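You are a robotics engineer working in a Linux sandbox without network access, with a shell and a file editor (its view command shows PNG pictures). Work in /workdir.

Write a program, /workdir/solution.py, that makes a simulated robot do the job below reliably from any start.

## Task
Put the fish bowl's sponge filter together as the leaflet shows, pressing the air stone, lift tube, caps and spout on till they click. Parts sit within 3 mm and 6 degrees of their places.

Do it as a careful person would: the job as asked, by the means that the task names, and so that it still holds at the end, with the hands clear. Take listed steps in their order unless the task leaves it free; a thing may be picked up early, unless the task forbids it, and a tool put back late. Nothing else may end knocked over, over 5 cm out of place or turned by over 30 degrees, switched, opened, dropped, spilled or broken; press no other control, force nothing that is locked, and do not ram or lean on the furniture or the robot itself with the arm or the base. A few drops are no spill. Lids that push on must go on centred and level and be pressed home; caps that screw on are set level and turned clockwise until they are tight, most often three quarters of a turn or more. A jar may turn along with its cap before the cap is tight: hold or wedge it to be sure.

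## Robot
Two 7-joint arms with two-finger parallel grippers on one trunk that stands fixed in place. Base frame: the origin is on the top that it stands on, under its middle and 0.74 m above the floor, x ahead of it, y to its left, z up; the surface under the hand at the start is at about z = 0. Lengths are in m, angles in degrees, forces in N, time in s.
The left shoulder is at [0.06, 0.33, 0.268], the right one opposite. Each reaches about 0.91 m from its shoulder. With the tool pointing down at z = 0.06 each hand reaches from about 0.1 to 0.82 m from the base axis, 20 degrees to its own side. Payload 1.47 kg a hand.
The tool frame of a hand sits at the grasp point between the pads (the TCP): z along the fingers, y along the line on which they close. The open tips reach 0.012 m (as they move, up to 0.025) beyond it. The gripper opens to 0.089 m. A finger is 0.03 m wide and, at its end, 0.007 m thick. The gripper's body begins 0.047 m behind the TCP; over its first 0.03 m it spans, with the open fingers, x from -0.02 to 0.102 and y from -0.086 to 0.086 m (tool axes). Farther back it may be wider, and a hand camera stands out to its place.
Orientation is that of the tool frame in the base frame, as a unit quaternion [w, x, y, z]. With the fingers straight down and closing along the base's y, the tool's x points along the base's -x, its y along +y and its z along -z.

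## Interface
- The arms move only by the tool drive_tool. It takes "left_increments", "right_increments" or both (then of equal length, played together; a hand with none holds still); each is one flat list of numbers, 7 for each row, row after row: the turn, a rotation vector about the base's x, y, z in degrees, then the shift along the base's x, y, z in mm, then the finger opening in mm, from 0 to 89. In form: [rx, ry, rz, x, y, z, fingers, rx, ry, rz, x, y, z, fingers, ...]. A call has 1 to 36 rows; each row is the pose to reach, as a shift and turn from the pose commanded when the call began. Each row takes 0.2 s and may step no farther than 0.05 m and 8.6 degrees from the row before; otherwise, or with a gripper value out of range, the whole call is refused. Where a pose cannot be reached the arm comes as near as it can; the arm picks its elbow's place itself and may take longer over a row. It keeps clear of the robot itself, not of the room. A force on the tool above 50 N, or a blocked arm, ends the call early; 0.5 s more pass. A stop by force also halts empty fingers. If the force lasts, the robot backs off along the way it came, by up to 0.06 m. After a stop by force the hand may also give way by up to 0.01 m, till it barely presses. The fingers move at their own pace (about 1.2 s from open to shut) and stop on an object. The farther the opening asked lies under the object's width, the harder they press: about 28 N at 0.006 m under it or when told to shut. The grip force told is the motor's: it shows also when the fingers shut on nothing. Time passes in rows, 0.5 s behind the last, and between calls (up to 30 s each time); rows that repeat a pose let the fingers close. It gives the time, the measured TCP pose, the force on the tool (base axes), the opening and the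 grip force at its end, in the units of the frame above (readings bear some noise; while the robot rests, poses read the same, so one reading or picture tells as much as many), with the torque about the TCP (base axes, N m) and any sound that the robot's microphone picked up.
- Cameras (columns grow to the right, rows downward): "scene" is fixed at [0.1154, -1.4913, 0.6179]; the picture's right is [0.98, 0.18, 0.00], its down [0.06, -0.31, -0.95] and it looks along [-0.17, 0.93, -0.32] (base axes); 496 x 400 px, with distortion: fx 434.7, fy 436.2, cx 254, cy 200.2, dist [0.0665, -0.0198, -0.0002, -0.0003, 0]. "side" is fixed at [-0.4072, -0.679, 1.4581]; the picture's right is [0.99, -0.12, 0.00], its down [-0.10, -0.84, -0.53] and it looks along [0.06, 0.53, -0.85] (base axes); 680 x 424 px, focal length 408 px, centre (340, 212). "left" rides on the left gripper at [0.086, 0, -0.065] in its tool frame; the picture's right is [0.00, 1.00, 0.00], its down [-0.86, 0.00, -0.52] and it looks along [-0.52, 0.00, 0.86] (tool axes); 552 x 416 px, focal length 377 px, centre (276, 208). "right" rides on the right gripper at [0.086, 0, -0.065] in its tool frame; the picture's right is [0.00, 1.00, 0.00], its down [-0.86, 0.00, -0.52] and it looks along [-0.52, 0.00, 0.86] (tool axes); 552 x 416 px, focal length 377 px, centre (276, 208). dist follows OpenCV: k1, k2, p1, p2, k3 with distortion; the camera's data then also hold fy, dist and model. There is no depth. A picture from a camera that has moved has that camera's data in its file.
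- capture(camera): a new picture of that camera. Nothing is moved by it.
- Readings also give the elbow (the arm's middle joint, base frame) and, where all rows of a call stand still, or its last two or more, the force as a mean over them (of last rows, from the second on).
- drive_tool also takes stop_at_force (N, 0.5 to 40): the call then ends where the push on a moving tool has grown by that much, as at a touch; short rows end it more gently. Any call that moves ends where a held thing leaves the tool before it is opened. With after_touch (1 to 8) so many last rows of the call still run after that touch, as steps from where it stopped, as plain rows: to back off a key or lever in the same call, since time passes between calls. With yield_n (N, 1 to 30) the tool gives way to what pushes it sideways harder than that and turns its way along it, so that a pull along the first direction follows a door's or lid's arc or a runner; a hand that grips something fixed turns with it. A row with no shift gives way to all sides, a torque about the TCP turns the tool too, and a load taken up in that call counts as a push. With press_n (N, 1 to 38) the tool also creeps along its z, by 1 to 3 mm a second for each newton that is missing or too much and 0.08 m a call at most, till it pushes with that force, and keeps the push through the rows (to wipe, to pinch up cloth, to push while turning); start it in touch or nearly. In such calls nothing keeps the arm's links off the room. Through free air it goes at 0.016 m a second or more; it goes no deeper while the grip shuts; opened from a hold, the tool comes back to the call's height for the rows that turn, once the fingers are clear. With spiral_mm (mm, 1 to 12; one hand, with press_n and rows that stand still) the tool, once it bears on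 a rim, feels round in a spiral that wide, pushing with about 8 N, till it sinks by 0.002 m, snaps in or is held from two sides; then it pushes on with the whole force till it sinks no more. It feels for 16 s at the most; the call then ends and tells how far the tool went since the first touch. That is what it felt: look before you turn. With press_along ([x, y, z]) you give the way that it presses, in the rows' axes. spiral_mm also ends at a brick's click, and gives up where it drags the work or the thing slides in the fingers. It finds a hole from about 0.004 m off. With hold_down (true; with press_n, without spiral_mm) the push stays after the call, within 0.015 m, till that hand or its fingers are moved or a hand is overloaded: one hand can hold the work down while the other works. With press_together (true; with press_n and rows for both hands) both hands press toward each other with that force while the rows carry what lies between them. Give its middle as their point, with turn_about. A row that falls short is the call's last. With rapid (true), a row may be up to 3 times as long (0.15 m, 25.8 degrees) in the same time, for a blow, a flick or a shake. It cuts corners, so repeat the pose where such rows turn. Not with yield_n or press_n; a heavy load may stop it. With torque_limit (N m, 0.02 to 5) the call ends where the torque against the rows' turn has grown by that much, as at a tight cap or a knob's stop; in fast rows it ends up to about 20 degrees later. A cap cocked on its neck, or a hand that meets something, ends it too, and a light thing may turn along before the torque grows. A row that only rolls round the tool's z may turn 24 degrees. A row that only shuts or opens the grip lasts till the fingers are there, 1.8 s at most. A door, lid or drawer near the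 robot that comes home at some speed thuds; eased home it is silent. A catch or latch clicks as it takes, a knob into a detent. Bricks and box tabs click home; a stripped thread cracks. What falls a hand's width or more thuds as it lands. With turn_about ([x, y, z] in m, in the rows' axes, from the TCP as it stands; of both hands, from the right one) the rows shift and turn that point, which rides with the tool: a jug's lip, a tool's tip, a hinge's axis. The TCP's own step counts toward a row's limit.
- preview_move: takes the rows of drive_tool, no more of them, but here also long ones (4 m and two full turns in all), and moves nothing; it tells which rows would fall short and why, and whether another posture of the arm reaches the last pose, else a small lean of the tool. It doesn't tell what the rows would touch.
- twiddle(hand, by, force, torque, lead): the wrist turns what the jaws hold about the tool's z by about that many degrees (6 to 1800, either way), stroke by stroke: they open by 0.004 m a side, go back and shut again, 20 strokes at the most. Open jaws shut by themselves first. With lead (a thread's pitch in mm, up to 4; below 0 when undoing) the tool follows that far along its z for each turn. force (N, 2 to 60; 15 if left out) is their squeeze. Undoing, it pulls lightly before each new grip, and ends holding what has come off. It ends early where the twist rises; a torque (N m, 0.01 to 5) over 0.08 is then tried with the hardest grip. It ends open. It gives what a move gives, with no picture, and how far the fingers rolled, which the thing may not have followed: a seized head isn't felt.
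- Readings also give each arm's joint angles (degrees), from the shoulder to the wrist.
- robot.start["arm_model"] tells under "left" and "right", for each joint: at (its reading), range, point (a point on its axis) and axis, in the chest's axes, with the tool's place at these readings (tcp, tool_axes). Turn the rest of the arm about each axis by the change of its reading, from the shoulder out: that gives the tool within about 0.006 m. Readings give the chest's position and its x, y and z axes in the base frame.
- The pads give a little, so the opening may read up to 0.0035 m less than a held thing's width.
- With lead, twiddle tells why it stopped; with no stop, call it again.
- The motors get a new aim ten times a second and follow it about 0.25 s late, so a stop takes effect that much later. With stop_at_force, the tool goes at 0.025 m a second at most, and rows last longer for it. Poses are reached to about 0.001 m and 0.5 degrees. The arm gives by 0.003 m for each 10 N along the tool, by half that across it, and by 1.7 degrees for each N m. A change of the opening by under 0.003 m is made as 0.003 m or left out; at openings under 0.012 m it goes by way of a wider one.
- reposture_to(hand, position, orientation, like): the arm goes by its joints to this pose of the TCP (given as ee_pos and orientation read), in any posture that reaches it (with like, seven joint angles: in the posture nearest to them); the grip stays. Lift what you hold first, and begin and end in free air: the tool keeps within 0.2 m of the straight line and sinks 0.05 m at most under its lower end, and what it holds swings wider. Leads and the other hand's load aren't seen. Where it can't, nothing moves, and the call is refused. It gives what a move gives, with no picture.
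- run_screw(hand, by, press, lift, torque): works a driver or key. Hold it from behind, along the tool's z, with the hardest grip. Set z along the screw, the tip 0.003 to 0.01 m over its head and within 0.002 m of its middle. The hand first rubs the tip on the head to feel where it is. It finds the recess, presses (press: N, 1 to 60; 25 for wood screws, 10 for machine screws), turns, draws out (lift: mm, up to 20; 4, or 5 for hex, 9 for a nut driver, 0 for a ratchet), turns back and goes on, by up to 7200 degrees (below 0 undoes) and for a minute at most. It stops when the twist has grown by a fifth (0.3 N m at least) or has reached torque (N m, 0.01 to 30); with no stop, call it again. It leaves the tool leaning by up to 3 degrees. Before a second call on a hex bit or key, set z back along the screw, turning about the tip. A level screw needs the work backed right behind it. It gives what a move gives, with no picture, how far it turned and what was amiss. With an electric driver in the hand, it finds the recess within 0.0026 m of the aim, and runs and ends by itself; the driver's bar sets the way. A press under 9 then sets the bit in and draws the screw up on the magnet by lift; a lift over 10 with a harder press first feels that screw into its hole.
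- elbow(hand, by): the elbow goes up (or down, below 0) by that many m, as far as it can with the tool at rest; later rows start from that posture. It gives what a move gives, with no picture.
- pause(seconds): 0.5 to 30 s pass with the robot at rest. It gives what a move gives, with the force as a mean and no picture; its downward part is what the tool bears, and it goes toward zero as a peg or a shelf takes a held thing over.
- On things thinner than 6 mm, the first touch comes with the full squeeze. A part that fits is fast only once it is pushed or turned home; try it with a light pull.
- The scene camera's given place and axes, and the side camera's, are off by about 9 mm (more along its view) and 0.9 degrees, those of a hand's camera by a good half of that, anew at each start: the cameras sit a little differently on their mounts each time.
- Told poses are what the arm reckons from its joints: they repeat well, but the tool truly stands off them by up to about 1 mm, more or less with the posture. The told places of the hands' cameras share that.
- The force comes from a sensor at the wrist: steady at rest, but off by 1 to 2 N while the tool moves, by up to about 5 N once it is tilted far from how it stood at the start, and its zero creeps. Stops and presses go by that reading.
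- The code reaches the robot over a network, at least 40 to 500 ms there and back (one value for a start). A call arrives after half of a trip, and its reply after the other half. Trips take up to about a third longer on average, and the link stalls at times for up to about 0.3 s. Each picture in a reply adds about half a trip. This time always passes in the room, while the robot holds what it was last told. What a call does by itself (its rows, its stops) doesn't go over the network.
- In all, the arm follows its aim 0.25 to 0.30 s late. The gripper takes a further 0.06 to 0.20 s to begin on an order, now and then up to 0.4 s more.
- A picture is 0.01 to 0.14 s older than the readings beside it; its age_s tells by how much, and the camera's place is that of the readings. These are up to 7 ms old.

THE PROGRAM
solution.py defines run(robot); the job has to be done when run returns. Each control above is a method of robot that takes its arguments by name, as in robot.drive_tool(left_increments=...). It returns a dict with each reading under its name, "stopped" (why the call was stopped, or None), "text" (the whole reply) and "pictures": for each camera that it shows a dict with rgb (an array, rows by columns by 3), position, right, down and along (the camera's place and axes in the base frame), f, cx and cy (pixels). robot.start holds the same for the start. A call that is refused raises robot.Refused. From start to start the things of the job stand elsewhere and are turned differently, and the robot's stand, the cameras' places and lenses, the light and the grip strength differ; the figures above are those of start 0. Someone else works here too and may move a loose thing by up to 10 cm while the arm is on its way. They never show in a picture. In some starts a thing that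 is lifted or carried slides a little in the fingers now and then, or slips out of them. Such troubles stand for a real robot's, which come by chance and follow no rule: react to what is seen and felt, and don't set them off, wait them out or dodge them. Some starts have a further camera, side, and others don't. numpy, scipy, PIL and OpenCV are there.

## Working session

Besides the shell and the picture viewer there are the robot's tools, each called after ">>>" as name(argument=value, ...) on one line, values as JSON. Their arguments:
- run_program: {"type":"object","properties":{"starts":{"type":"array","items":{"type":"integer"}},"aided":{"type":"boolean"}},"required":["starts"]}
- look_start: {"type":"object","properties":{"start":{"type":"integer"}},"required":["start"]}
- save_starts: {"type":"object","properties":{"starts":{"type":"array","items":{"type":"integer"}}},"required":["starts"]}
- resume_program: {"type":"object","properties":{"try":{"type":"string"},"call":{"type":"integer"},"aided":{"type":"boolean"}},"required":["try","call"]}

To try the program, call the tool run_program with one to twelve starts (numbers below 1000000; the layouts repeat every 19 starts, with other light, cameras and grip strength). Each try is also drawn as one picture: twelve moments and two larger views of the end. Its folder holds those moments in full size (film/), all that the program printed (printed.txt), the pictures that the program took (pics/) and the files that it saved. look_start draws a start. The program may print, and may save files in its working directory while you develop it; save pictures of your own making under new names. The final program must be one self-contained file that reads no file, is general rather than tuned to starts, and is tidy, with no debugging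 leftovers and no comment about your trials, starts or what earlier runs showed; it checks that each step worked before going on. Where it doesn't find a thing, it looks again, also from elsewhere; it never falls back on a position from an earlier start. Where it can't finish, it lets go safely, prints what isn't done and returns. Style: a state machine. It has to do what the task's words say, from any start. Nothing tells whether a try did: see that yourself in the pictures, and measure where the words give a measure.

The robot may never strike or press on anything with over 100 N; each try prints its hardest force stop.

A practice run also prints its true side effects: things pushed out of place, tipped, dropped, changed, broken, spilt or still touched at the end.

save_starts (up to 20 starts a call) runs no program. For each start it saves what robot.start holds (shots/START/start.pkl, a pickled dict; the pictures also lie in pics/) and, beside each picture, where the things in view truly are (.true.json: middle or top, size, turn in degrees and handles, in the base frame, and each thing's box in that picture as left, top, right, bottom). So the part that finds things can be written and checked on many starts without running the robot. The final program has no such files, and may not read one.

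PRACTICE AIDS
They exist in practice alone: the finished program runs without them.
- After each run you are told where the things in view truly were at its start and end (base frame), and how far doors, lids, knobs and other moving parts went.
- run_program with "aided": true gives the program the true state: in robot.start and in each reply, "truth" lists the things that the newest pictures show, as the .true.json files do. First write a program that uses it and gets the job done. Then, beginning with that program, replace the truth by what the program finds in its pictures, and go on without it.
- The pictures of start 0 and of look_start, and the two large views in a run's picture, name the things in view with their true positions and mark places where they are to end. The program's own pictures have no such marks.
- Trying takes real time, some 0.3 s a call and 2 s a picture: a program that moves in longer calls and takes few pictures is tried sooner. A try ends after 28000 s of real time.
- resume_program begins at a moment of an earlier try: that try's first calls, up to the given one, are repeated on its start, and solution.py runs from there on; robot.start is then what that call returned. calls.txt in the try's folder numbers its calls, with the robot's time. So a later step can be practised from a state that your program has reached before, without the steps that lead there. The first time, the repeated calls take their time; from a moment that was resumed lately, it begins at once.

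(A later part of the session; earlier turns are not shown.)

View /workdir/pics/a.png

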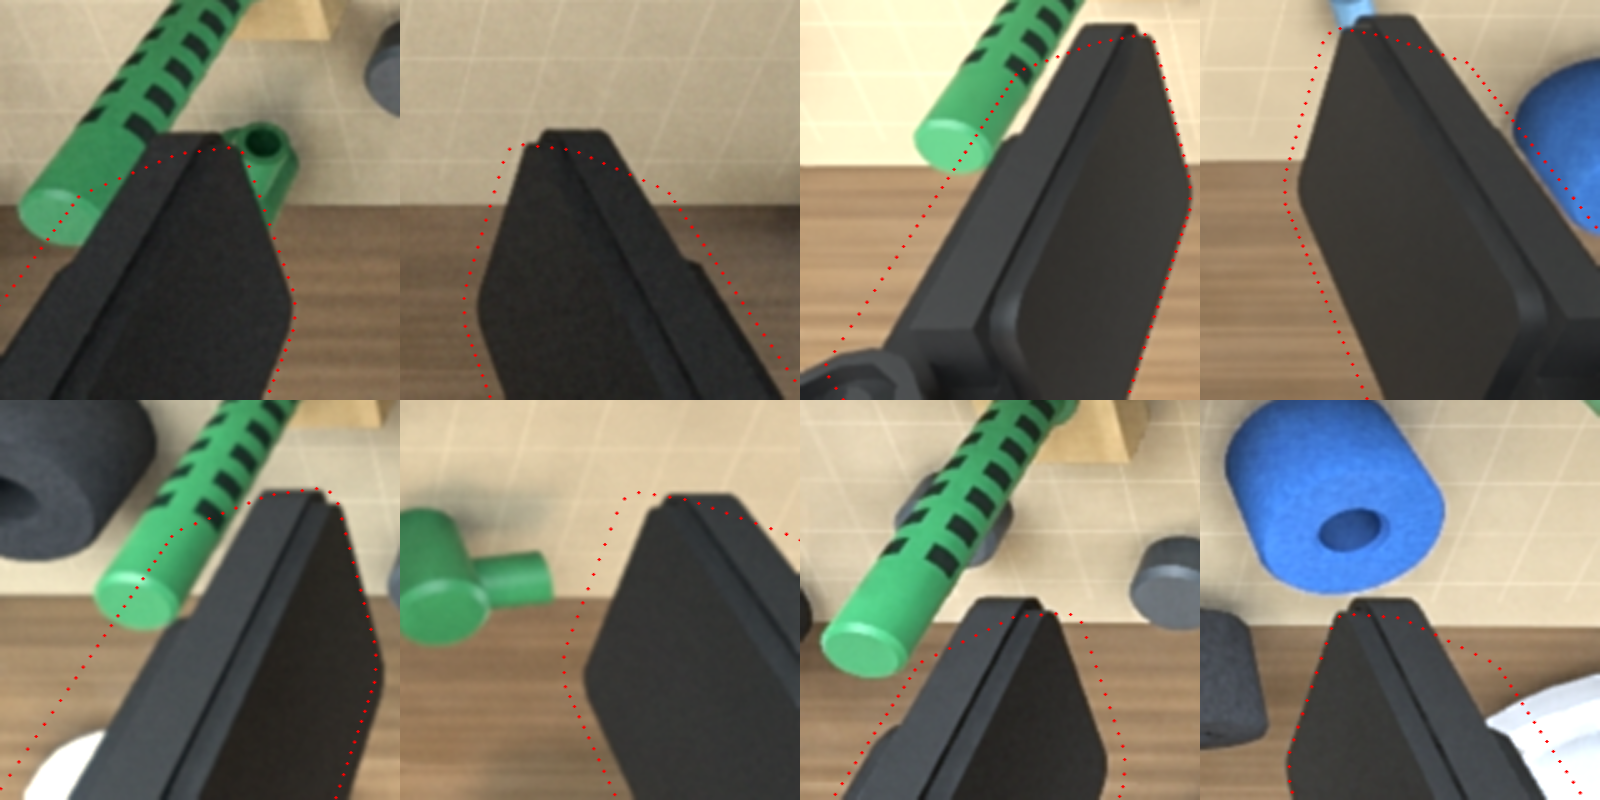

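```bash
cd /workdir && wc -l src/*.py dev/*.py && cat src/p0_geometry.py
```

```text
  304 src/p0_geometry.py
  313 src/p1_motion.py
  297 src/p2_vision.py
  121 src/p3_bench.py
   58 dev/base0.py
   58 dev/collect.py
   28 dev/colors.py
   25 dev/m1.py
   32 dev/m2.py
   33 dev/m3.py
   16 dev/m4.py
   57 dev/measure.py
   12 dev/mont.py
   25 dev/off.py
    9 dev/short.py
   12 dev/showlog.py
    8 dev/t1.py
    6 dev/v1.py
   28 dev/v2.py
   14 dev/v3.py
 1456 total
"""Puts the fish bowl's sponge filter together, as a state machine.

The hand cameras find the parts by colour and measure them by their outlines. Each part is
gripped, stood up or laid anew where its lie needs that, led onto its seat by feel, pressed till
it clicks and then checked in a picture. Lengths are in metres and angles in degrees; the sizes
of shapes are written in millimetres.
"""
import itertools
from dataclasses import dataclass, field
from enum import Enum, auto
from functools import cached_property, lru_cache

import cv2
import numpy as np
from scipy.spatial import ConvexHull
from scipy.spatial.transform import Rotation

MM = 0.001
X, Y, Z = np.eye(3)
TOOL_DOWN = np.diag([-1.0, 1.0, -1.0])


class Trouble(Exception):
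    """A step did not go as planned."""


# ---------------------------------------------------------------- geometry

def norm(v):
    return float(np.linalg.norm(v))


def unit(v):
    return np.asarray(v, float) / max(norm(v), 1e-12)


def level(v):
    return np.array([v[0], v[1], 0.0])


def heading(v):
    return float(np.degrees(np.arctan2(v[1], v[0])))


def toward(degrees):
    return np.array([np.cos(np.radians(degrees)), np.sin(np.radians(degrees)), 0.0])


def wrap(degrees):
    return (degrees + 180) % 360 - 180


def angle(a, b):
    return float(np.degrees(np.arccos(np.clip(unit(a) @ unit(b), -1, 1))))


def turn(vector):
    """The rotation matrix of a rotation vector."""
    return cv2.Rodrigues(np.radians(np.asarray(vector, float)))[0]


def turn_vector(matrix):
    return Rotation.from_matrix(matrix).as_rotvec(degrees=True)


def swing(a, b):
    """The rotation vector of the shortest turn from direction a to direction b."""
    return unit(np.cross(a, b)) * angle(a, b)


class Pose:
    def __init__(self, position=(0, 0, 0), axes=np.eye(3)):
        self.p = np.array(position, float)
        self.R = np.array(axes, float)

    def __matmul__(self, other):
        if isinstance(other, Pose):
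            return Pose(self.R @ other.p + self.p, self.R @ other.R)
        return np.asarray(other) @ self.R.T + self.p

    @property
    def axis(self):
        return self.R[:, 2]

    def inverse(self):
        return Pose(-self.R.T @ self.p, self.R.T)

    def shifted(self, shift):
        return Pose(self.p + shift, self.R)

    def turned(self, vector, about):
        matrix = turn(vector)
        return Pose(about + matrix @ (self.p - about), matrix @ self.R)

    def blend(self, other, share):
        vector = turn_vector(other.R @ self.R.T)
        return Pose(self.p + share * (other.p - self.p), turn(share * vector) @ self.R)


class Solid:
    """A convex body, kept as its corners and as the planes of its faces."""

    def __init__(self, corners):
        self.corners = np.asarray(corners, float)
        self.planes = np.unique(ConvexHull(self.corners).equations.round(6), axis=0)
        self.middle = self.corners.mean(0)
        self.radius = np.linalg.norm(self.corners - self.middle, axis=1).max()

    def crossing(self, origins, directions):
        """Where lines enter and leave the body, as multiples of their directions."""
        room = -(origins @ self.planes[:, :3].T + self.planes[:, 3])
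        speed = directions @ self.planes[:, :3].T
        speed = np.where(np.abs(speed) < 1e-9, 1e-9, speed)
        steps = room / speed
        return (np.where(speed < 0, steps, -np.inf).max(-1),
                np.where(speed > 0, steps, np.inf).min(-1))

    def skin(self, spacing):
        """Points all over the body's surface."""
        low, high = self.corners.min(0), self.corners.max(0)
        ticks = [np.linspace(a + 1e-5, b - 1e-5, int((b - a) / spacing) + 2) for a, b in zip(low, high)]
        points = []
        for k, direction in enumerate(np.eye(3)):
            grid = np.array(list(itertools.product(*ticks[:k], [0.0], *ticks[k + 1:])))
            enter, leave = self.crossing(grid, direction)
            hit = enter < leave
            points += [grid[hit] + steps[hit, None] * direction for steps in (enter, leave)]
        return np.vstack(points)


def circle(radius, height, count=32):
    angles = np.arange(count) * 2 * np.pi / count
    return np.c_[radius * np.cos(angles), radius * np.sin(angles), np.full(count, float(height))] * MM


def drum(*rings, frame=Pose()):
    """A round body from its rings (radius, height)."""
    return Solid(frame @ np.vstack([circle(1.003 * r, z) for r, z in rings]))


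def block(xs, ys, zs):
    return Solid(np.array(list(itertools.product(xs, ys, zs))) * MM)


def prism(outline, axis, ends):
    """A flat outline, drawn out along an axis."""
    return Solid(np.array([np.insert(corner, axis, end) for corner in outline for end in ends]) * MM)


def sideways(height):
    """The frame of a pipe that points along x at this height."""
    return Pose([0, 0, height * MM], turn(90 * Y))


# ---------------------------------------------------------------- the kit

@dataclass(eq=False)
class Kind:
    """A sort of thing. Its z runs up its axis, from the end that is lowest once it is fitted."""
    name: str
    colour: str
    solids: list
    radius: float = 0.0
    length: float = 0.0
    rims: list = field(default_factory=list)
    socket: float = 0.0
    stands: bool = True

    def __post_init__(self):
        self.corners = np.vstack([solid.corners for solid in self.solids])
        self.middle = self.length / 2 * Z


@dataclass(eq=False)
class Thing:
    kind: Kind
    pose: Pose

    @property
    def middle(self):
        return self.pose @ self.kind.middle

    @property
    def corners(self):
        return self.pose @ self.kind.corners


def sponge(name, colour):
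    return Kind(name, colour, [drum((21, 0), (22.5, 1.5), (22.5, 29.5), (21, 31))], 0.0225, 0.031)


BOARD_TOP = 0.009
HOLE_Y = 0.034
FOOT = Kind("foot", "dark",
            [block((-32, 32), (-57, 57), (0, 24)), drum((5.9, 24), (5.9, 31.5)),
             drum((2, 31.5), (2, 38)), drum((2.2, 32), (2.2, 44), frame=sideways(12))],
            0.032, 0.024,
            rims=[circle(7.1, 24) + side * HOLE_Y * Y for side in (-1, 1)]
            + [np.array(list(itertools.product((-32, 32), (-57, 57), [24]))) * MM])
STONE = Kind("air stone", "pale", [drum((5, 0), (5, 21.5), (4, 22.5))], 0.005, 0.0225, socket=0.0022)
LIFT = Kind("lift tube", "clear", [drum((9.2, 8), (9.2, 98)), drum((9.5, 0), (9.5, 8))],
            0.0092, 0.098, stands=False)
STRAINER = Kind("strainer tube", "green",
                [drum((7, 20), (7, 91)), drum((9.5, 18), (9.5, 20)), drum((6.7, 0), (6.7, 18))],
                0.007, 0.091, stands=False)
COARSE = sponge("coarse sponge", "dark")
FINE = sponge("fine sponge", "blue")
CAP = Kind("cap", "dark", [drum((13.4, 0), (13.4, 11.3), (11.7, 13))], 0.0134, 0.013, socket=0.007)
SPOUT = Kind("spout", "green",
             [drum((12.8, 0), (12.8, 26.2), (11, 28)), drum((6.5, 11), (6.5, 30), frame=sideways(18))],
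             0.0128, 0.028, socket=0.009)

BOARD = Kind("board", "board", [block((-110, 110), (-260, 260), (0, 9))])
RACK = Kind("rack", "board", [block((-52, 52), (-17, 17), (0, 18))])
PEG = Kind("peg", "board", [drum((7, 0), (7, 15))])
MAT = Kind("mat", "mat", [block((-110, 110), (0, 500), (0, 9))])
LEAFLET = Kind("leaflet", "paper", [prism([(0, 0), (193, 265), (193, 0)], 1, (-210, 210))])
OTHER_LEAFLET = Kind("other leaflet", "paper", [prism([(0, 0), (193, 265), (193, 0)], 1, (0, 600))])
OTHER_KIT = Kind("other kit", "mat", [prism([(20, 0), (20, 46), (130, 46), (130, 0)], 0, (-110, 110)),
                                      prism([(130, 0), (130, 60), (200, 220), (500, 220), (500, 0)], 0, (-120, 120))])
MAST = Kind("mast", "dark", [drum((68, 0), (68, 1000))])
ARM_BASE = Kind("arm base", "paper", [drum((70, 0), (70, 1000))])


# ---------------------------------------------------------------- the gripper's shape

def tip_reach(width):
    """How far the finger tips stand out beyond the TCP at this opening."""
    return float(np.sqrt(0.055 ** 2 - (width / 2 - 0.008935) ** 2) - 0.030039)


@lru_cache(maxsize=None)
def finger_solids(width_mm):
    tip, half = tip_reach(width_mm * MM) / MM, width_mm / 2
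    pad = [(15, 0, -42), (15, 0, -2), (12, 0, 0), (12, 7, 0), (15, 12, -8), (15, 13, -42)]
    link = [(15, 0, -42), (15, 16, -42), (15, 46, -70), (15, 46, -88), (15, 0, -88)]
    return [Solid(np.array([(front * x, side * (half + y), tip + z) for x, y, z in outline
                            for front in (-1, 1)]) * MM)
            for outline in (pad, link) for side in (-1, 1)]


@lru_cache(maxsize=None)
def body_skin():
    body = [block((-24, 24), (-55, 55), (-75, -42)), block((-39, 39), (-55, 55), (-150, -70)),
            block((30, 112), (-17, 17), (-100, -56)), drum((50, -290), (50, -150))]
    return np.vstack([solid.skin(0.012) for solid in body])


@lru_cache(maxsize=None)
def hand_skin(width_mm):
    """Points all over the hand, in the tool's frame."""
    pads, links = finger_solids(width_mm)[:2], finger_solids(width_mm)[2:]
    return np.vstack([solid.skin(0.005) for solid in pads] + [solid.skin(0.01) for solid in links]
                     + [body_skin()])


@lru_cache(maxsize=None)
def kind_skin(kind):
    return np.vstack([solid.skin(0.005) for solid in kind.solids])


class Relief:
    """A map of how high things stand on the table."""
    CELL = 0.002
    CORNER = np.array([-0.2, -0.9])
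    SHAPE = (550, 900)

    def __init__(self, things, ground=None):
        self.heights = np.zeros(self.SHAPE, np.float32) if ground is None else ground.copy()
        self.grown = {}
        for thing in things:
            for solid in thing.kind.solids:
                self.add(solid, thing.pose)

    @classmethod
    def cells(cls, points):
        index = np.rint((points[..., :2] - cls.CORNER) / cls.CELL).astype(int)
        return np.clip(index[..., 0], 0, cls.SHAPE[0] - 1), np.clip(index[..., 1], 0, cls.SHAPE[1] - 1)

    @classmethod
    def places(cls, rows, columns):
        return np.stack([cls.CORNER[0] + rows * cls.CELL, cls.CORNER[1] + columns * cls.CELL,
                         np.zeros(np.shape(rows))], -1)

    def add(self, solid, pose):
        rows, columns = self.cells(pose @ solid.corners)
        window = np.s_[rows.min():rows.max() + 1, columns.min():columns.max() + 1]
        back = pose.inverse()
        enter, leave = solid.crossing(back @ self.places(*np.mgrid[window]), back.R @ Z)
        self.heights[window] = np.maximum(self.heights[window], np.where(enter < leave, leave, 0))

    def under(self, points, margin=0.0):
        """The greatest height within a margin round each point."""
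        size = 2 * int(round(margin / self.CELL)) + 1
        if size not in self.grown:
            disc = cv2.getStructuringElement(cv2.MORPH_ELLIPSE, (size, size))
            self.grown[size] = cv2.dilate(self.heights, disc)
        return self.grown[size][self.cells(points)]

    def gap(self, points, margin=0.0):
        """How far the points stay above everything within a margin round them."""
        return float((points[:, 2] - self.under(points, margin)).min())
```

```bash
cd /workdir && cat src/p1_motion.py
```

```text
# ---------------------------------------------------------------- the arms

class Chain:
    """An arm's joints, to tell which poses it takes with its elbow up."""

    def __init__(self, model, chest):
        self.at = np.array(model["at"], float)
        self.limits = np.array(model["range"], float)
        self.points = chest @ np.array(model["point"], float)
        self.axes = np.array([chest.R @ unit(axis) for axis in model["axis"]])
        self.tool = chest @ Pose(model["tcp"], np.array(model["tool_axes"], float).T)
        self.shoulder = self.points[0]

    def forward(self, joints):
        """The tool's pose, with a point on each joint's axis and that axis."""
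        matrix, shift, points, axes = np.eye(3), np.zeros(3), [], []
        for point, axis, change in zip(self.points, self.axes, joints - self.at):
            points.append(matrix @ point + shift)
            axes.append(matrix @ axis)
            matrix = matrix @ turn(axis * change)
            shift = points[-1] - matrix @ point
        return Pose(shift, matrix) @ self.tool, np.array(points), np.array(axes)

    def solve(self, goal):
        """Joint angles for the pose, well inside their ranges, or None."""
        wrist = goal.p - 0.25 * goal.axis - self.shoulder
        joints = np.array([heading(wrist) * np.sign(self.axes[0, 2]), 0, 0, 110, 0, 70, 0.0])
        pose, _, axes = self.forward(joints)
        aligned = turn(swing(pose.axis, goal.axis)) @ pose.R
        joints[6] = turn_vector(goal.R @ aligned.T) @ goal.axis * np.sign(axes[6] @ pose.axis)
        free = [0, 1, 3, 4, 5, 6]
        for _ in range(25):
            pose, points, axes = self.forward(joints)
            error = np.r_[goal.p - pose.p, 0.3 * np.radians(turn_vector(goal.R @ pose.R.T))]
            if norm(error) < 0.001:
                joints[6] = wrap(joints[6])
                inside = (joints > self.limits[:, 0] + 5) & (joints < self.limits[:, 1] - 5)
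                return joints if inside.all() and joints[3] > 25 else None
            slopes = np.c_[np.cross(axes, pose.p - points), 0.3 * axes][free].T
            step = np.degrees(np.linalg.solve(slopes.T @ slopes + 1e-4 * np.eye(6), slopes.T @ error))
            joints[free] += step * min(1, 25 / np.abs(step).max())
        return None

    def strain(self, joints):
        """How awkward a posture is: stretched, folded, or with the wrist straight or twisted."""
        return (max(0, 60 - joints[3]) / 12 + max(0, joints[3] - 160) / 10 + max(0, 30 - joints[5]) / 8
                + max(0, joints[5] - 125) / 15 + max(0, abs(joints[4]) - 60) / 25
                + max(0, abs(joints[6]) - 135) / 20)

    def forearm_gap(self, joints, relief):
        points = self.forward(joints)[1]
        line = points[5] + np.linspace(0, 0.5, 4)[:, None] * (points[3] - points[5])
        return relief.gap(line, 0.05) - 0.075


class Rig:
    """The robot with its newest readings and the sounds that it has heard."""

    def __init__(self, robot):
        self.robot = robot
        self.readings = dict(robot.start)
        self.sounds = []

    def call(self, control, **arguments):
        try:
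            reply = getattr(self.robot, control)(**arguments)
        except self.robot.Refused as refusal:
            raise Trouble(f"{control} was refused: {refusal}") from refusal
        if control not in ("capture", "preview_move"):
            self.readings.update(reply)
        if reply.get("heard"):
            self.sounds.append(str(reply["heard"]))
        return reply

    def clicks(self):
        return sum("snap" in sound or "click" in sound for sound in self.sounds)


def lean_and_yaw(axes):
    """Splits a tool's orientation into a lean from straight down and a turn about the vertical."""
    lean = swing(-Z, axes[:, 2])
    return lean, heading((turn(-lean) @ axes @ TOOL_DOWN)[:, 0])


def tool_axes(yaw, lean=(0, 0, 0)):
    return turn(lean) @ turn(yaw * Z) @ TOOL_DOWN


def spaced(path, step, degrees=7.5, ease=True):
    """Rows along a path of poses that keep to a step and, if eased, start and end slowly."""
    lengths = [max(norm(b.p - a.p) / step, norm(turn_vector(b.R @ a.R.T)) / degrees, 1e-9)
               for a, b in zip(path, path[1:])]
    marks = np.r_[0, np.cumsum(lengths)]
    count = int(np.ceil(marks[-1]))
    speeds = np.r_[0.3, 0.7, np.ones(max(0, count - 2)), 0.7, 0.3] if ease else np.ones(count)
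    rows = []
    for mark in np.cumsum(speeds) / speeds.sum() * marks[-1]:
        k = min(np.searchsorted(marks, mark, "right"), len(lengths)) - 1
        rows.append(path[k].blend(path[k + 1], min(1.0, (mark - marks[k]) / lengths[k])))
    return rows


class Hand:
    """One arm with its gripper and its camera."""
    OPEN = 0.088
    MARGIN = 0.014
    CEILING = 0.42

    def __init__(self, rig, name):
        start = rig.robot.start
        self.rig, self.name = rig, name
        self.chain = Chain(start["arm_model"][name],
                           Pose(start["chest position"], np.array(start["chest axes"], float).T))
        self.side = float(np.sign(self.chain.shoulder[1]))
        self.told_mount = self.pose.inverse() @ camera_pose(start["pictures"][name])
        self.mount = self.told_mount
        self.calibrated = False
        self.tint = None
        self.opening = self.OPEN
        self.load = None
        self.trail = []

    def reading(self, key):
        return self.rig.readings[f"{self.name}_{key}"]

    @property
    def pose(self):
        w, x, y, z = self.reading("orientation")
        return Pose(self.reading("ee_pos"), Rotation.from_quat([x, y, z, w]).as_matrix())

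    @property
    def joints(self):
        return np.array(self.reading("joint angles"), float)

    @property
    def width(self):
        return float(self.reading("gripper_width"))

    @property
    def force(self):
        return np.array(self.reading("force"), float)

    def skin(self, opening=None):
        """Points all over the hand and what it holds, in the tool's frame."""
        points = hand_skin(round((self.width if opening is None else opening) / MM))
        if self.load is None:
            return points
        return np.vstack([points, self.load.pose @ kind_skin(self.load.kind)])

    def increments(self, rows, origin):
        """Rows in the robot's form; their turns run on past half a circle."""
        values, last = [], np.zeros(3)
        for row in rows:
            vector = turn_vector(row.R @ origin.R.T)
            last = min(vector, vector - 360 * unit(vector), key=lambda v: norm(v - last))
            values += [*last, *(row.p - origin.p) / MM, self.opening / MM]
        return {f"{self.name}_increments": [float(value) for value in values]}

    def drive(self, rows, **options):
        """Plays poses, reckoned from the measured one. Tells whether all of them were reached."""
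        origin = self.pose
        while rows:
            batch = list(itertools.takewhile(lambda row: norm(turn_vector(row.R @ origin.R.T)) < 150, rows[:36]))
            reply = self.rig.call("drive_tool", **self.increments(batch, origin), **options)
            if reply["stopped"] or "out of reach" in reply["text"]:
                return False
            origin, rows = batch[-1], rows[len(batch):]
        return True

    def can_follow(self, rows):
        picks = np.unique(np.linspace(0, len(rows) - 1, 36).round().astype(int))
        try:
            reply = self.rig.call("preview_move", **self.increments([rows[k] for k in picks], self.pose))
        except Trouble:
            return False
        self.note = reply["text"]
        return "fall short" not in reply["text"]

    def move(self, goal, step=0.02, **options):
        """A straight move."""
        guarded = "stop_at_force" in options
        return self.drive(spaced([self.pose, goal], step, ease=not guarded), **options)

    def settle(self, goal):
        """Takes out what is left between the measured pose and the goal."""
        for _ in range(2):
            pose = self.pose
            if norm(goal.p - pose.p) < 0.0003 and norm(turn_vector(goal.R @ pose.R.T)) < 0.3:
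                return
            self.drive(spaced([pose, goal], 0.005, ease=False) + [goal])

    def fingers(self, opening):
        self.opening = float(np.clip(opening, 0, self.OPEN))
        self.drive([self.pose] * 3)

    def between(self, a, b, share):
        """A point on the way from a to b: straight, or round the arm's own base if that is near."""
        base = level(self.chain.shoulder)
        point = a + share * (b - a)
        least = min(0.36, (1 - share) * norm(level(a) - base) + share * norm(level(b) - base))
        return point + unit(level(point) - base) * max(0, least - norm(level(point) - base))

    def routes(self, goal, joints):
        """Paths to a pose, the wrist turning the way that it has room for."""
        start = self.pose
        (lean0, yaw0), (lean1, yaw1) = lean_and_yaw(start.R), lean_and_yaw(goal.R)
        bearing = heading(goal.p - self.chain.shoulder) - heading(start.p - self.chain.shoulder)
        roll = (joints[6] - self.joints[6]) * self.side + wrap(bearing)
        sweep = roll + wrap(yaw1 - yaw0 - roll)
        middle = (start.p + goal.p) / 2
        open_air = np.array([0.3, np.clip(middle[1] * self.side, -0.1, 0.1) * self.side, middle[2]])
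        for stops in ([(start.p, 0), (goal.p, 1)],
                      [(start.p, 0), (open_air, 0.5), (goal.p, 1)],
                      [(start.p, 0), (open_air, 0), (open_air, 1), (goal.p, 1)]):
            path = []
            for (a, share_a), (b, share_b) in zip(stops, stops[1:]):
                count = 2 + int(max(norm(b - a) / 0.01, abs(sweep * (share_b - share_a)) / 5,
                                    norm(lean1 - lean0) / 3))
                for k in np.linspace(0, 1, count):
                    share = share_a + k * (share_b - share_a)
                    path.append(Pose(self.between(a, b, k),
                                     tool_axes(yaw0 + share * sweep, lean0 + share * (lean1 - lean0))))
            yield path

    def raised(self, path, relief):
        """The path, lifted over all that stands under it; None where it can't be."""
        skin = np.vstack([self.skin(), self.skin(self.opening)[::3]])
        needed = np.array([pose.p[2] + max(0, self.MARGIN - relief.gap(pose @ skin, self.MARGIN))
                           for pose in path])
        if needed.max() > max(self.CEILING, path[0].p[2], path[-1].p[2]) + 0.001:
            return None
        needed = cv2.dilate(needed[:, None], np.ones((5, 1)))[:, 0]
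        heights = np.minimum(np.maximum.accumulate(needed), np.maximum.accumulate(needed[::-1])[::-1])
        return [path[0]] + [pose.shifted((z - pose.p[2]) * Z) for pose, z in zip(path, heights)] + [path[-1]]

    def travel(self, goal, relief):
        """Goes to a pose in free air, over the top of all that is in the way."""
        joints = self.chain.solve(goal)
        if joints is None:
            raise Trouble(f"the {self.name} arm does not reach there")
        if self.load is None and self.contorted():
            self.unwind(goal, relief)
        for remedy in (self.retrace, self.unwind, None):
            for route in self.routes(goal, joints):
                if self.follow(route, relief):
                    return
            if remedy:
                remedy(goal, relief)
        raise Trouble(f"the {self.name} arm finds no way there")

    def follow(self, path, relief):
        """Drives along a path, lifted as far as it has to be, if the arm can do that."""
        path = self.raised(path, relief)
        if path is None:
            return False
        rows = spaced(path, 0.04 if self.load is None else 0.025)
        if not self.can_follow(rows):
            return False
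        if not self.drive(rows + rows[-1:]):
            raise Trouble(f"the {self.name} arm was stopped on its way")
        self.trail = rows[::-1][:14]
        return True

    def retrace(self, goal, relief):
        """Backs out of a tight place along the way that led there."""
        if self.trail and norm(self.trail[0].p - self.pose.p) < 0.05:
            rows = spaced([self.pose] + self.trail, 0.02)
            if all(relief.gap(row @ self.skin(), 0.004) > 0.004 for row in rows[3:]) and self.can_follow(rows):
                self.drive(rows)
        self.trail = []

    def contorted(self):
        """Whether the elbow has drifted far aside, or a joint close to its end."""
        joints, upright = self.joints, self.chain.solve(self.pose)
        if upright is None or np.abs(joints[[0, 2, 4]]).max() > 140:
            return upright is not None
        return norm(self.chain.forward(joints)[1][3] - self.chain.forward(upright)[1][3]) > 0.17

    def unwind(self, goal, relief):
        """Rises into the open and takes a fresh posture there, turned like the goal."""
        start = self.pose
        spot = np.array([0.3, 0.08 * self.side, 0.33])
        for axes, height in itertools.product((start.R, tool_axes(lean_and_yaw(start.R)[1])), (0.33, start.p[2])):
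            turned = [start.blend(Pose(level(spot) + height * Z, axes), k) for k in np.linspace(0, 1, 30)]
            path = [Pose(self.between(start.p, turned[-1].p, k / 29), pose.R) for k, pose in enumerate(turned)]
            if self.follow(path + [Pose(spot, axes)], relief):
                break
        if self.pose.p[2] < 0.28:
            raise Trouble(f"the {self.name} arm can't get into the open")
        for yaw in (lean_and_yaw(goal.R)[1], 90 * self.side):
            fresh = Pose(spot, tool_axes(yaw))
            joints = self.chain.solve(fresh)
            if joints is not None:
                x, y, z, w = Rotation.from_matrix(fresh.R).as_quat()
                self.rig.call("reposture_to", hand=self.name, position=spot.tolist(),
                              orientation=[float(v) for v in (w, x, y, z)], like=joints.tolist())
                return

    @property
    def parking(self):
        return Pose(level(self.chain.shoulder) + [0.08, 0.46 * self.side, 0.34], tool_axes(-120 * self.side))

    def view_pose(self, target, distance, bearing, slant):
        """The tool's pose that has the camera look at a target from a bearing, slanted from above."""
        along = -(np.sin(np.radians(slant)) * toward(bearing) + np.cos(np.radians(slant)) * Z)
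        right = toward(bearing - 90)
        camera = Pose(target - distance * along, np.c_[right, np.cross(along, right), along])
        return camera @ self.mount.inverse()

    def look(self):
        return View(self.rig.call("capture", camera=self.name)["pictures"][self.name], self)
```

```bash
cd /workdir && cat src/p2_vision.py
```

```text
# ---------------------------------------------------------------- pictures

# Colours as log(red / green), log(blue / green) and log(green), each less that of the bare board.
SHADES = [
    ("board", 0.0, 0.0, 0.05), ("board", -0.07, 0.04, -0.2), ("board", 0.08, -0.15, 0.1),
    ("table", 0.08, -0.04, -0.5), ("table", 0.03, -0.01, -1.1), ("table", 0.25, -0.4, -0.6),
    ("table", -0.05, 0.02, -0.7), ("paper", -0.06, 0.14, 0.15), ("mat", -0.37, 0.17, -0.75),
    ("dark", -0.16, 0.23, -0.5), ("dark", -0.11, 0.21, -1.0), ("dark", -0.09, 0.17, -1.9),
    ("dark", -0.15, 0.22, -0.1),
    ("blue", -0.65, 0.69, -0.4), ("blue", -0.6, 0.65, -1.2), ("pale", -0.4, 0.39, -0.05),
    ("pale", -0.38, 0.38, -0.5), ("green", -0.8, -0.22, -0.2), ("green", -0.7, -0.2, -0.9),
    ("clear", -0.36, -0.12, -0.3), ("clear", -0.4, -0.14, -0.9),
]
BOARD_SHADE = np.array([0.08, -0.18, 5.08])
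ALIKE = {"green": ("green", "clear"), "clear": ("green", "clear")}


def camera_pose(picture):
    u, _, v = np.linalg.svd(np.array([picture[key] for key in ("right", "down", "along")], float).T)
    return Pose(picture["position"], u @ v)


def pick(image, pixels, method=cv2.INTER_LINEAR):
    """Values of an image at pixel places that are given as rows by columns by 2."""
    return cv2.remap(image, np.ascontiguousarray(pixels, np.float32), None, method,
                     borderMode=cv2.BORDER_REPLICATE)


class View:
    """A picture of a hand's camera, with where it was taken from."""

    def __init__(self, picture, hand):
        self.hand = hand
        self.tool = camera_pose(picture) @ hand.told_mount.inverse()
        self.focal = float(picture["f"])
        self.centre = np.array([picture["cx"], picture["cy"]], float) - 0.5
        self.image = cv2.GaussianBlur(np.asarray(picture["rgb"], np.float32), (0, 0), 0.7)
        self.size = np.array(self.image.shape[1::-1])
        self.fingers = Thing(Kind("fingers", "dark", finger_solids(round(hand.width / MM))), self.tool)
        self.shares = {}

    @property
    def camera(self):
        return self.tool @ self.hand.mount

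    def project(self, points):
        local = self.camera.inverse() @ points
        return local[..., :2] / np.maximum(local[..., 2:], 0.01) * self.focal + self.centre

    def rays(self, pixels):
        return np.c_[(pixels - self.centre) / self.focal, np.ones(len(pixels))] @ self.camera.R.T

    def shows(self, pixels, border=3):
        return ((pixels > border) & (pixels < self.size - 1 - border)).all(-1)

    def board_tint(self, board):
        """The gains that give the bare board its usual colour in this camera."""
        grid = np.array(list(itertools.product(np.linspace(-0.1, 0.1, 30), np.linspace(-0.2, 0.2, 60), [0])))
        pixels = self.project(board.pose @ grid + BOARD_TOP * Z)
        colours = pick(self.image, pixels[self.shows(pixels)][None])[0]
        colours = colours[colours[:, 0] >= np.percentile(colours[:, 0], 45)]
        return np.exp(BOARD_SHADE[2] + np.array([BOARD_SHADE[0], 0, BOARD_SHADE[1]])) / np.median(colours, 0)

    @cached_property
    def labels(self):
        red, green, blue = cv2.split(np.log(cv2.GaussianBlur(self.image, (0, 0), 0.7) * self.hand.tint + 4))
        weights = np.array([1, 1, 0.2], np.float32)
        shade = (np.dstack([red - green, blue - green, green]) - BOARD_SHADE).astype(np.float32) * weights
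        known = np.array([row[1:] for row in SHADES], np.float32) * weights
        return (shade @ known.T - (known ** 2).sum(1) / 2).argmax(-1)

    def share(self, colour):
        """How surely each pixel has this colour, from 0 to 1."""
        if colour not in self.shares:
            wanted = np.array([row[0] in ALIKE.get(colour, (colour,)) for row in SHADES], np.float32)
            self.shares[colour] = cv2.GaussianBlur(wanted[self.labels], (0, 0), 0.7)
        return self.shares[colour]

    def mask(self, things, grow=0):
        """The pixels that things cover."""
        mask = np.zeros(self.image.shape[:2], np.uint8)
        for thing in things:
            for solid in thing.kind.solids:
                hull = cv2.convexHull((self.project(thing.pose @ solid.corners) * 8).astype(np.int32))
                cv2.fillConvexPoly(mask, hull, 1, shift=3)
        return cv2.dilate(mask, np.ones((2 * grow + 1,) * 2, np.uint8)) > 0

    def depths(self, rays, things):
        """The depth at which each ray first meets one of the things."""
        depths = np.full(len(rays), np.inf)
        eye, lengths = self.camera.p, np.linalg.norm(rays, axis=1)
        for thing in things:
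            back = thing.pose.inverse()
            origin, local = back @ eye, rays @ back.R.T
            for solid in thing.kind.solids:
                way = solid.middle - origin
                near = np.flatnonzero(way @ way - (local @ way / lengths) ** 2 < solid.radius ** 2)
                if len(near):
                    enter, leave = solid.crossing(origin, local[near])
                    depths[near] = np.minimum(depths[near], np.where((enter < leave) & (enter > 0), enter, np.inf))
        return depths

    def contour(self, corners, spacing):
        """Points round the picture of a convex figure, with the outward normals there."""
        pixels = self.project(corners)
        ring = cv2.convexHull(pixels.astype(np.float32), returnPoints=False)[:, 0]
        ring = np.r_[ring, ring[0]]
        sides = np.diff(pixels[ring], axis=0)
        marks = np.r_[0, np.cumsum(np.linalg.norm(sides, axis=1) + 1e-9)]
        count = int(np.clip(marks[-1] / spacing, 10, 120))
        spots = (np.arange(count) + 0.5) * marks[-1] / count
        k = np.searchsorted(marks, spots) - 1
        shares = ((spots - marks[k]) / (marks[k + 1] - marks[k]))[:, None]
        points = corners[ring[k]] * (1 - shares) + corners[ring[k + 1]] * shares
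        return points, sides[k][:, ::-1] * [1, -1] / (marks[k + 1] - marks[k])[:, None]

    def outline(self, thing, others):
        """The visible edges of a thing: points, normals, and which of them lie on its silhouette."""
        figures = [(solid.corners, True) for solid in thing.kind.solids] + [(r, False) for r in thing.kind.rims]
        pieces = [(*self.contour(thing.pose @ corners, 3.5), outer) for corners, outer in figures]
        points, normals = (np.vstack([piece[k] for piece in pieces]) for k in (0, 1))
        outer = np.concatenate([np.full(len(piece[0]), piece[2]) for piece in pieces])
        pixels, depths = self.project(points), (self.camera.inverse() @ points)[:, 2]
        beside = self.rays(pixels + np.where(outer, 1.5, 6)[:, None] * normals)
        own = self.depths(beside, [thing])
        keep = self.shows(pixels) & np.where(outer, np.isinf(own), np.abs(own - depths) < 0.012)
        for rays in (beside, self.rays(pixels - 2 * normals)):
            keep &= self.depths(rays, others) > depths - 0.003
        for shift in (-4, 4):
            keep &= self.depths(self.rays(pixels + shift * normals), [self.fingers]) > depths + 0.012
        return points[keep], normals[keep], outer[keep]

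    def edges(self, pixels, normals, outer, colour, radius):
        """How far along each normal the likeliest edge lies, and whether there is one."""
        steps = np.arange(-radius - 3, radius + 3.01, 0.5)
        lines = pixels[:, None] + steps[None, :, None] * normals[:, None]
        along = (normals[:, ::-1] * [1, -1])[:, None]
        profile = sum(pick(self.image, lines + k * along, cv2.INTER_CUBIC) for k in (-1, 0, 1)) / 3
        slope = np.linalg.norm((profile[:, 2:] - profile[:, :-2]) * self.hand.tint, axis=2)[:, 3:-3]
        share = pick(self.share(colour), lines)
        border = np.where(outer[:, None], (0.2 + share[:, :-10]) * (1.2 - share[:, 10:]), 1)
        peak = (slope[:, 1:-1] >= slope[:, :-2]) & (slope[:, 1:-1] >= slope[:, 2:]) & (slope[:, 1:-1] > 2.5)
        score = peak * np.sqrt(slope[:, 1:-1]) * border * np.exp(-0.5 * (steps[5:-5] / radius) ** 2)
        best, row = score.argmax(1), np.arange(len(pixels))
        before, top, after = (slope[row, best + k] for k in range(3))
        return (steps[5:-5][best] + 0.25 * (before - after) / np.minimum(before - 2 * top + after, -1e-6),
                score.max(1) > 0.3)


def fit(thing, views, others, spread, radii, frame=np.eye(3), calibrate=False):
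    """Moves a thing till its edges lie on those in the views. Tells what share of them then do.

    The spread says how far off its pose may be, along and about the frame's axes. The edges are
    sought within each of the radii (pixels) in turn. Calibrating also corrects the camera's mount.
    """
    hand, count = views[0].hand, 12 + 2 * len(views)
    slack = np.r_[spread[:3], np.radians(spread[3:]), np.repeat([0.005, 0.01], 3) * calibrate,
                  np.full(count - 12, 0.7 if len(views) > 1 else 0)] + 1e-7
    total, support = np.zeros(count), 0.0
    for radius in radii:
        slopes, misses, seen = [], [], 0
        for k, view in enumerate(views):
            points, normals, outer = view.outline(thing, others)
            if len(points) < 5:
                continue
            shift = total[12 + 2 * k:14 + 2 * k]
            miss, found = view.edges(view.project(points) + shift, normals, outer, thing.kind.colour, radius)
            found &= outer | (radius < 10)
            local = view.camera.inverse() @ points
            pull = np.c_[normals, -(normals * local[:, :2]).sum(1) / local[:, 2]] * view.focal / local[:, 2:]
            push = pull @ view.camera.R.T
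            rows = np.zeros((len(points), count))
            rows[:, :12] = np.c_[push @ frame, np.cross(points - thing.middle, push) @ frame,
                                 -pull, -np.cross(local, pull)]
            rows[:, 12 + 2 * k:14 + 2 * k] = normals
            slopes.append(rows[found] * slack)
            misses.append(miss[found])
            seen += len(points)
        if not slopes:
            return 0.0
        slopes, misses, step = np.vstack(slopes), np.concatenate(misses), np.zeros(count)
        for width in (0.7 * radius, 0.4 * radius, 0.3 * radius):
            weighted = slopes.T / (1 + ((misses - slopes @ step) / width) ** 2) / max(1.0, width) ** 2
            step = np.linalg.solve(weighted @ slopes + np.eye(count), weighted @ misses - total / slack)
        support = float((np.abs(misses - slopes @ step) < 0.9).sum() / seen)
        step *= slack
        total += step
        thing.pose = thing.pose.turned(frame @ np.degrees(step[3:6]), thing.middle).shifted(frame @ step[:3])
        if calibrate:
            hand.mount = hand.mount @ Pose(step[6:9], turn(np.degrees(step[9:12])))
    return support


def spread_of(shift, degrees):
    return np.r_[np.broadcast_to(shift, 3), np.broadcast_to(degrees, 3)].astype(float)


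class Patch:
    """The pixels round a place in some views, to weigh guesses at how a thing lies there."""

    def __init__(self, kind, middle, views, others):
        self.parts = []
        reach = np.linalg.norm(kind.corners - kind.middle, axis=1).max() + 0.008
        for view in views:
            distance = norm(middle - view.camera.p)
            hiding = [other for other in others if other.kind.colour in ALIKE.get(kind.colour, (kind.colour,))
                      or (other.kind.colour != "board" and norm(other.middle - view.camera.p) < distance)]
            disc = np.zeros(view.image.shape[:2], np.uint8)
            cv2.circle(disc, view.project(middle).round().astype(int).tolist(),
                       int(1.1 * view.focal * reach / distance), 1, -1)
            valid = np.flatnonzero((disc > 0) & ~view.mask(hiding, 2) & ~view.mask([view.fingers], 6))
            self.parts.append((view, valid, view.share(kind.colour).ravel()[valid]))

    def overlap(self, thing):
        """The pixels that both the guess and the colour cover, over those that either does."""
        both, either = 0.0, 30.0
        for view, valid, share in self.parts:
            covered = view.mask([thing]).ravel()[valid]
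            both += share[covered].sum()
            either += covered.sum() + share[~covered].sum()
        return float(both / either)


def resting(kind, axes, place, ground):
    """A thing that lies on the ground in this attitude, its middle over the place."""
    thing = Thing(kind, Pose(level(place) - level(axes @ kind.middle), axes))
    thing.pose = thing.pose.shifted(-ground.gap(thing.corners) * Z)
    return thing


def attitudes(kind):
    """The ways that a thing may stand or lie."""
    if kind is FOOT:
        return [turn(yaw * Z) for yaw in range(-90, 90, 10)]
    spins = range(0, 360, 30) if kind is SPOUT else [0]
    rolls = (77.5, -77.5) if kind is SPOUT else [0]
    upright = [turn(spin * Z) @ turn(flip * X) for spin in spins for flip in ((0, 180) if kind is SPOUT else [0])]
    lying = [turn(yaw * Z) @ turn(90 * Y) @ turn(roll * Z)
             for yaw in range(0, 360, 20 if kind.stands else 8) for roll in rolls]
    tipped = [turn(30 * toward(yaw)) for yaw in range(0, 360, 60)] if kind in (CAP, COARSE, FINE) else []
    return upright + lying + tipped


def locate(kind, place, views, others, ground, radii, guesses=(), tries=3):
    """The best fit of a thing near a place, with its worth from 0 to 1."""
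    starts = [resting(kind, axes, place, ground) for axes in attitudes(kind)]
    patch = Patch(kind, np.mean([start.middle for start in starts], axis=0), views, others)
    starts.sort(key=patch.overlap, reverse=True)
    chosen = [Thing(kind, guess.pose) for guess in guesses]
    for start in starts:
        if len(chosen) < tries + len(guesses) and all(
                angle(start.pose.axis, other.pose.axis) > 25
                or (kind in (SPOUT, FOOT) and angle(start.pose.R[:, 0], other.pose.R[:, 0]) > 50) for other in chosen):
            chosen.append(start)
    results = []
    for thing in chosen:
        support = fit(thing, views, others, spread_of([0.02, 0.02, 0.004], [1, 1, 25] if kind is FOOT else 25), radii)
        afloat = max(0.0, abs(ground.gap(thing.corners)) - 0.004) / 0.05
        results.append((patch.overlap(thing) * (0.6 + 0.4 * support) - afloat, thing))
    worth, thing = max(results, key=lambda result: result[0])
    return thing, worth


def plan_view(views, colour, height, hiding=()):
    """A map of where the views see a colour at this height; with no colour, of their brightness."""
    places = Relief.places(*np.indices(Relief.SHAPE)) + height * Z
    votes, lookers = np.zeros(Relief.SHAPE, np.float32), np.zeros(Relief.SHAPE, np.float32)
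    for view in views:
        pixels = view.project(places)
        hidden = view.mask(hiding, 2) | view.mask([view.fingers], 8 if view.hand.calibrated else 25)
        seen = view.shows(pixels) * pick((~hidden).astype(np.float32), pixels)
        votes += seen * pick(view.share(colour) if colour else np.log(view.image[..., 1] + 4), pixels)
        lookers += seen
    return np.where(lookers > 0.5, votes / np.maximum(lookers, 0.5), 0).astype(np.float32)


def box_sum(chart, length, breadth):
    """The mean of a map over a box round each cell."""
    return cv2.blur(chart, (int(breadth / Relief.CELL) | 1, int(length / Relief.CELL) | 1))


def peaks(chart, apart, least, most):
    """The places of a map's highest tops."""
    chart, found = chart.copy(), []
    while len(found) < most and chart.max() > least:
        row, column = np.unravel_index(chart.argmax(), chart.shape)
        found.append(Relief.places(row, column))
        cv2.circle(chart, (int(column), int(row)), int(apart / Relief.CELL), 0, -1)
    return found


def blob_middles(chart, least_area):
    count, _, stats, middles = cv2.connectedComponentsWithStats((chart > 0.5).astype(np.uint8))
    return [Relief.places(*middles[k][::-1]) for k in range(1, count)
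            if stats[k, cv2.CC_STAT_AREA] * Relief.CELL ** 2 > least_area]
```

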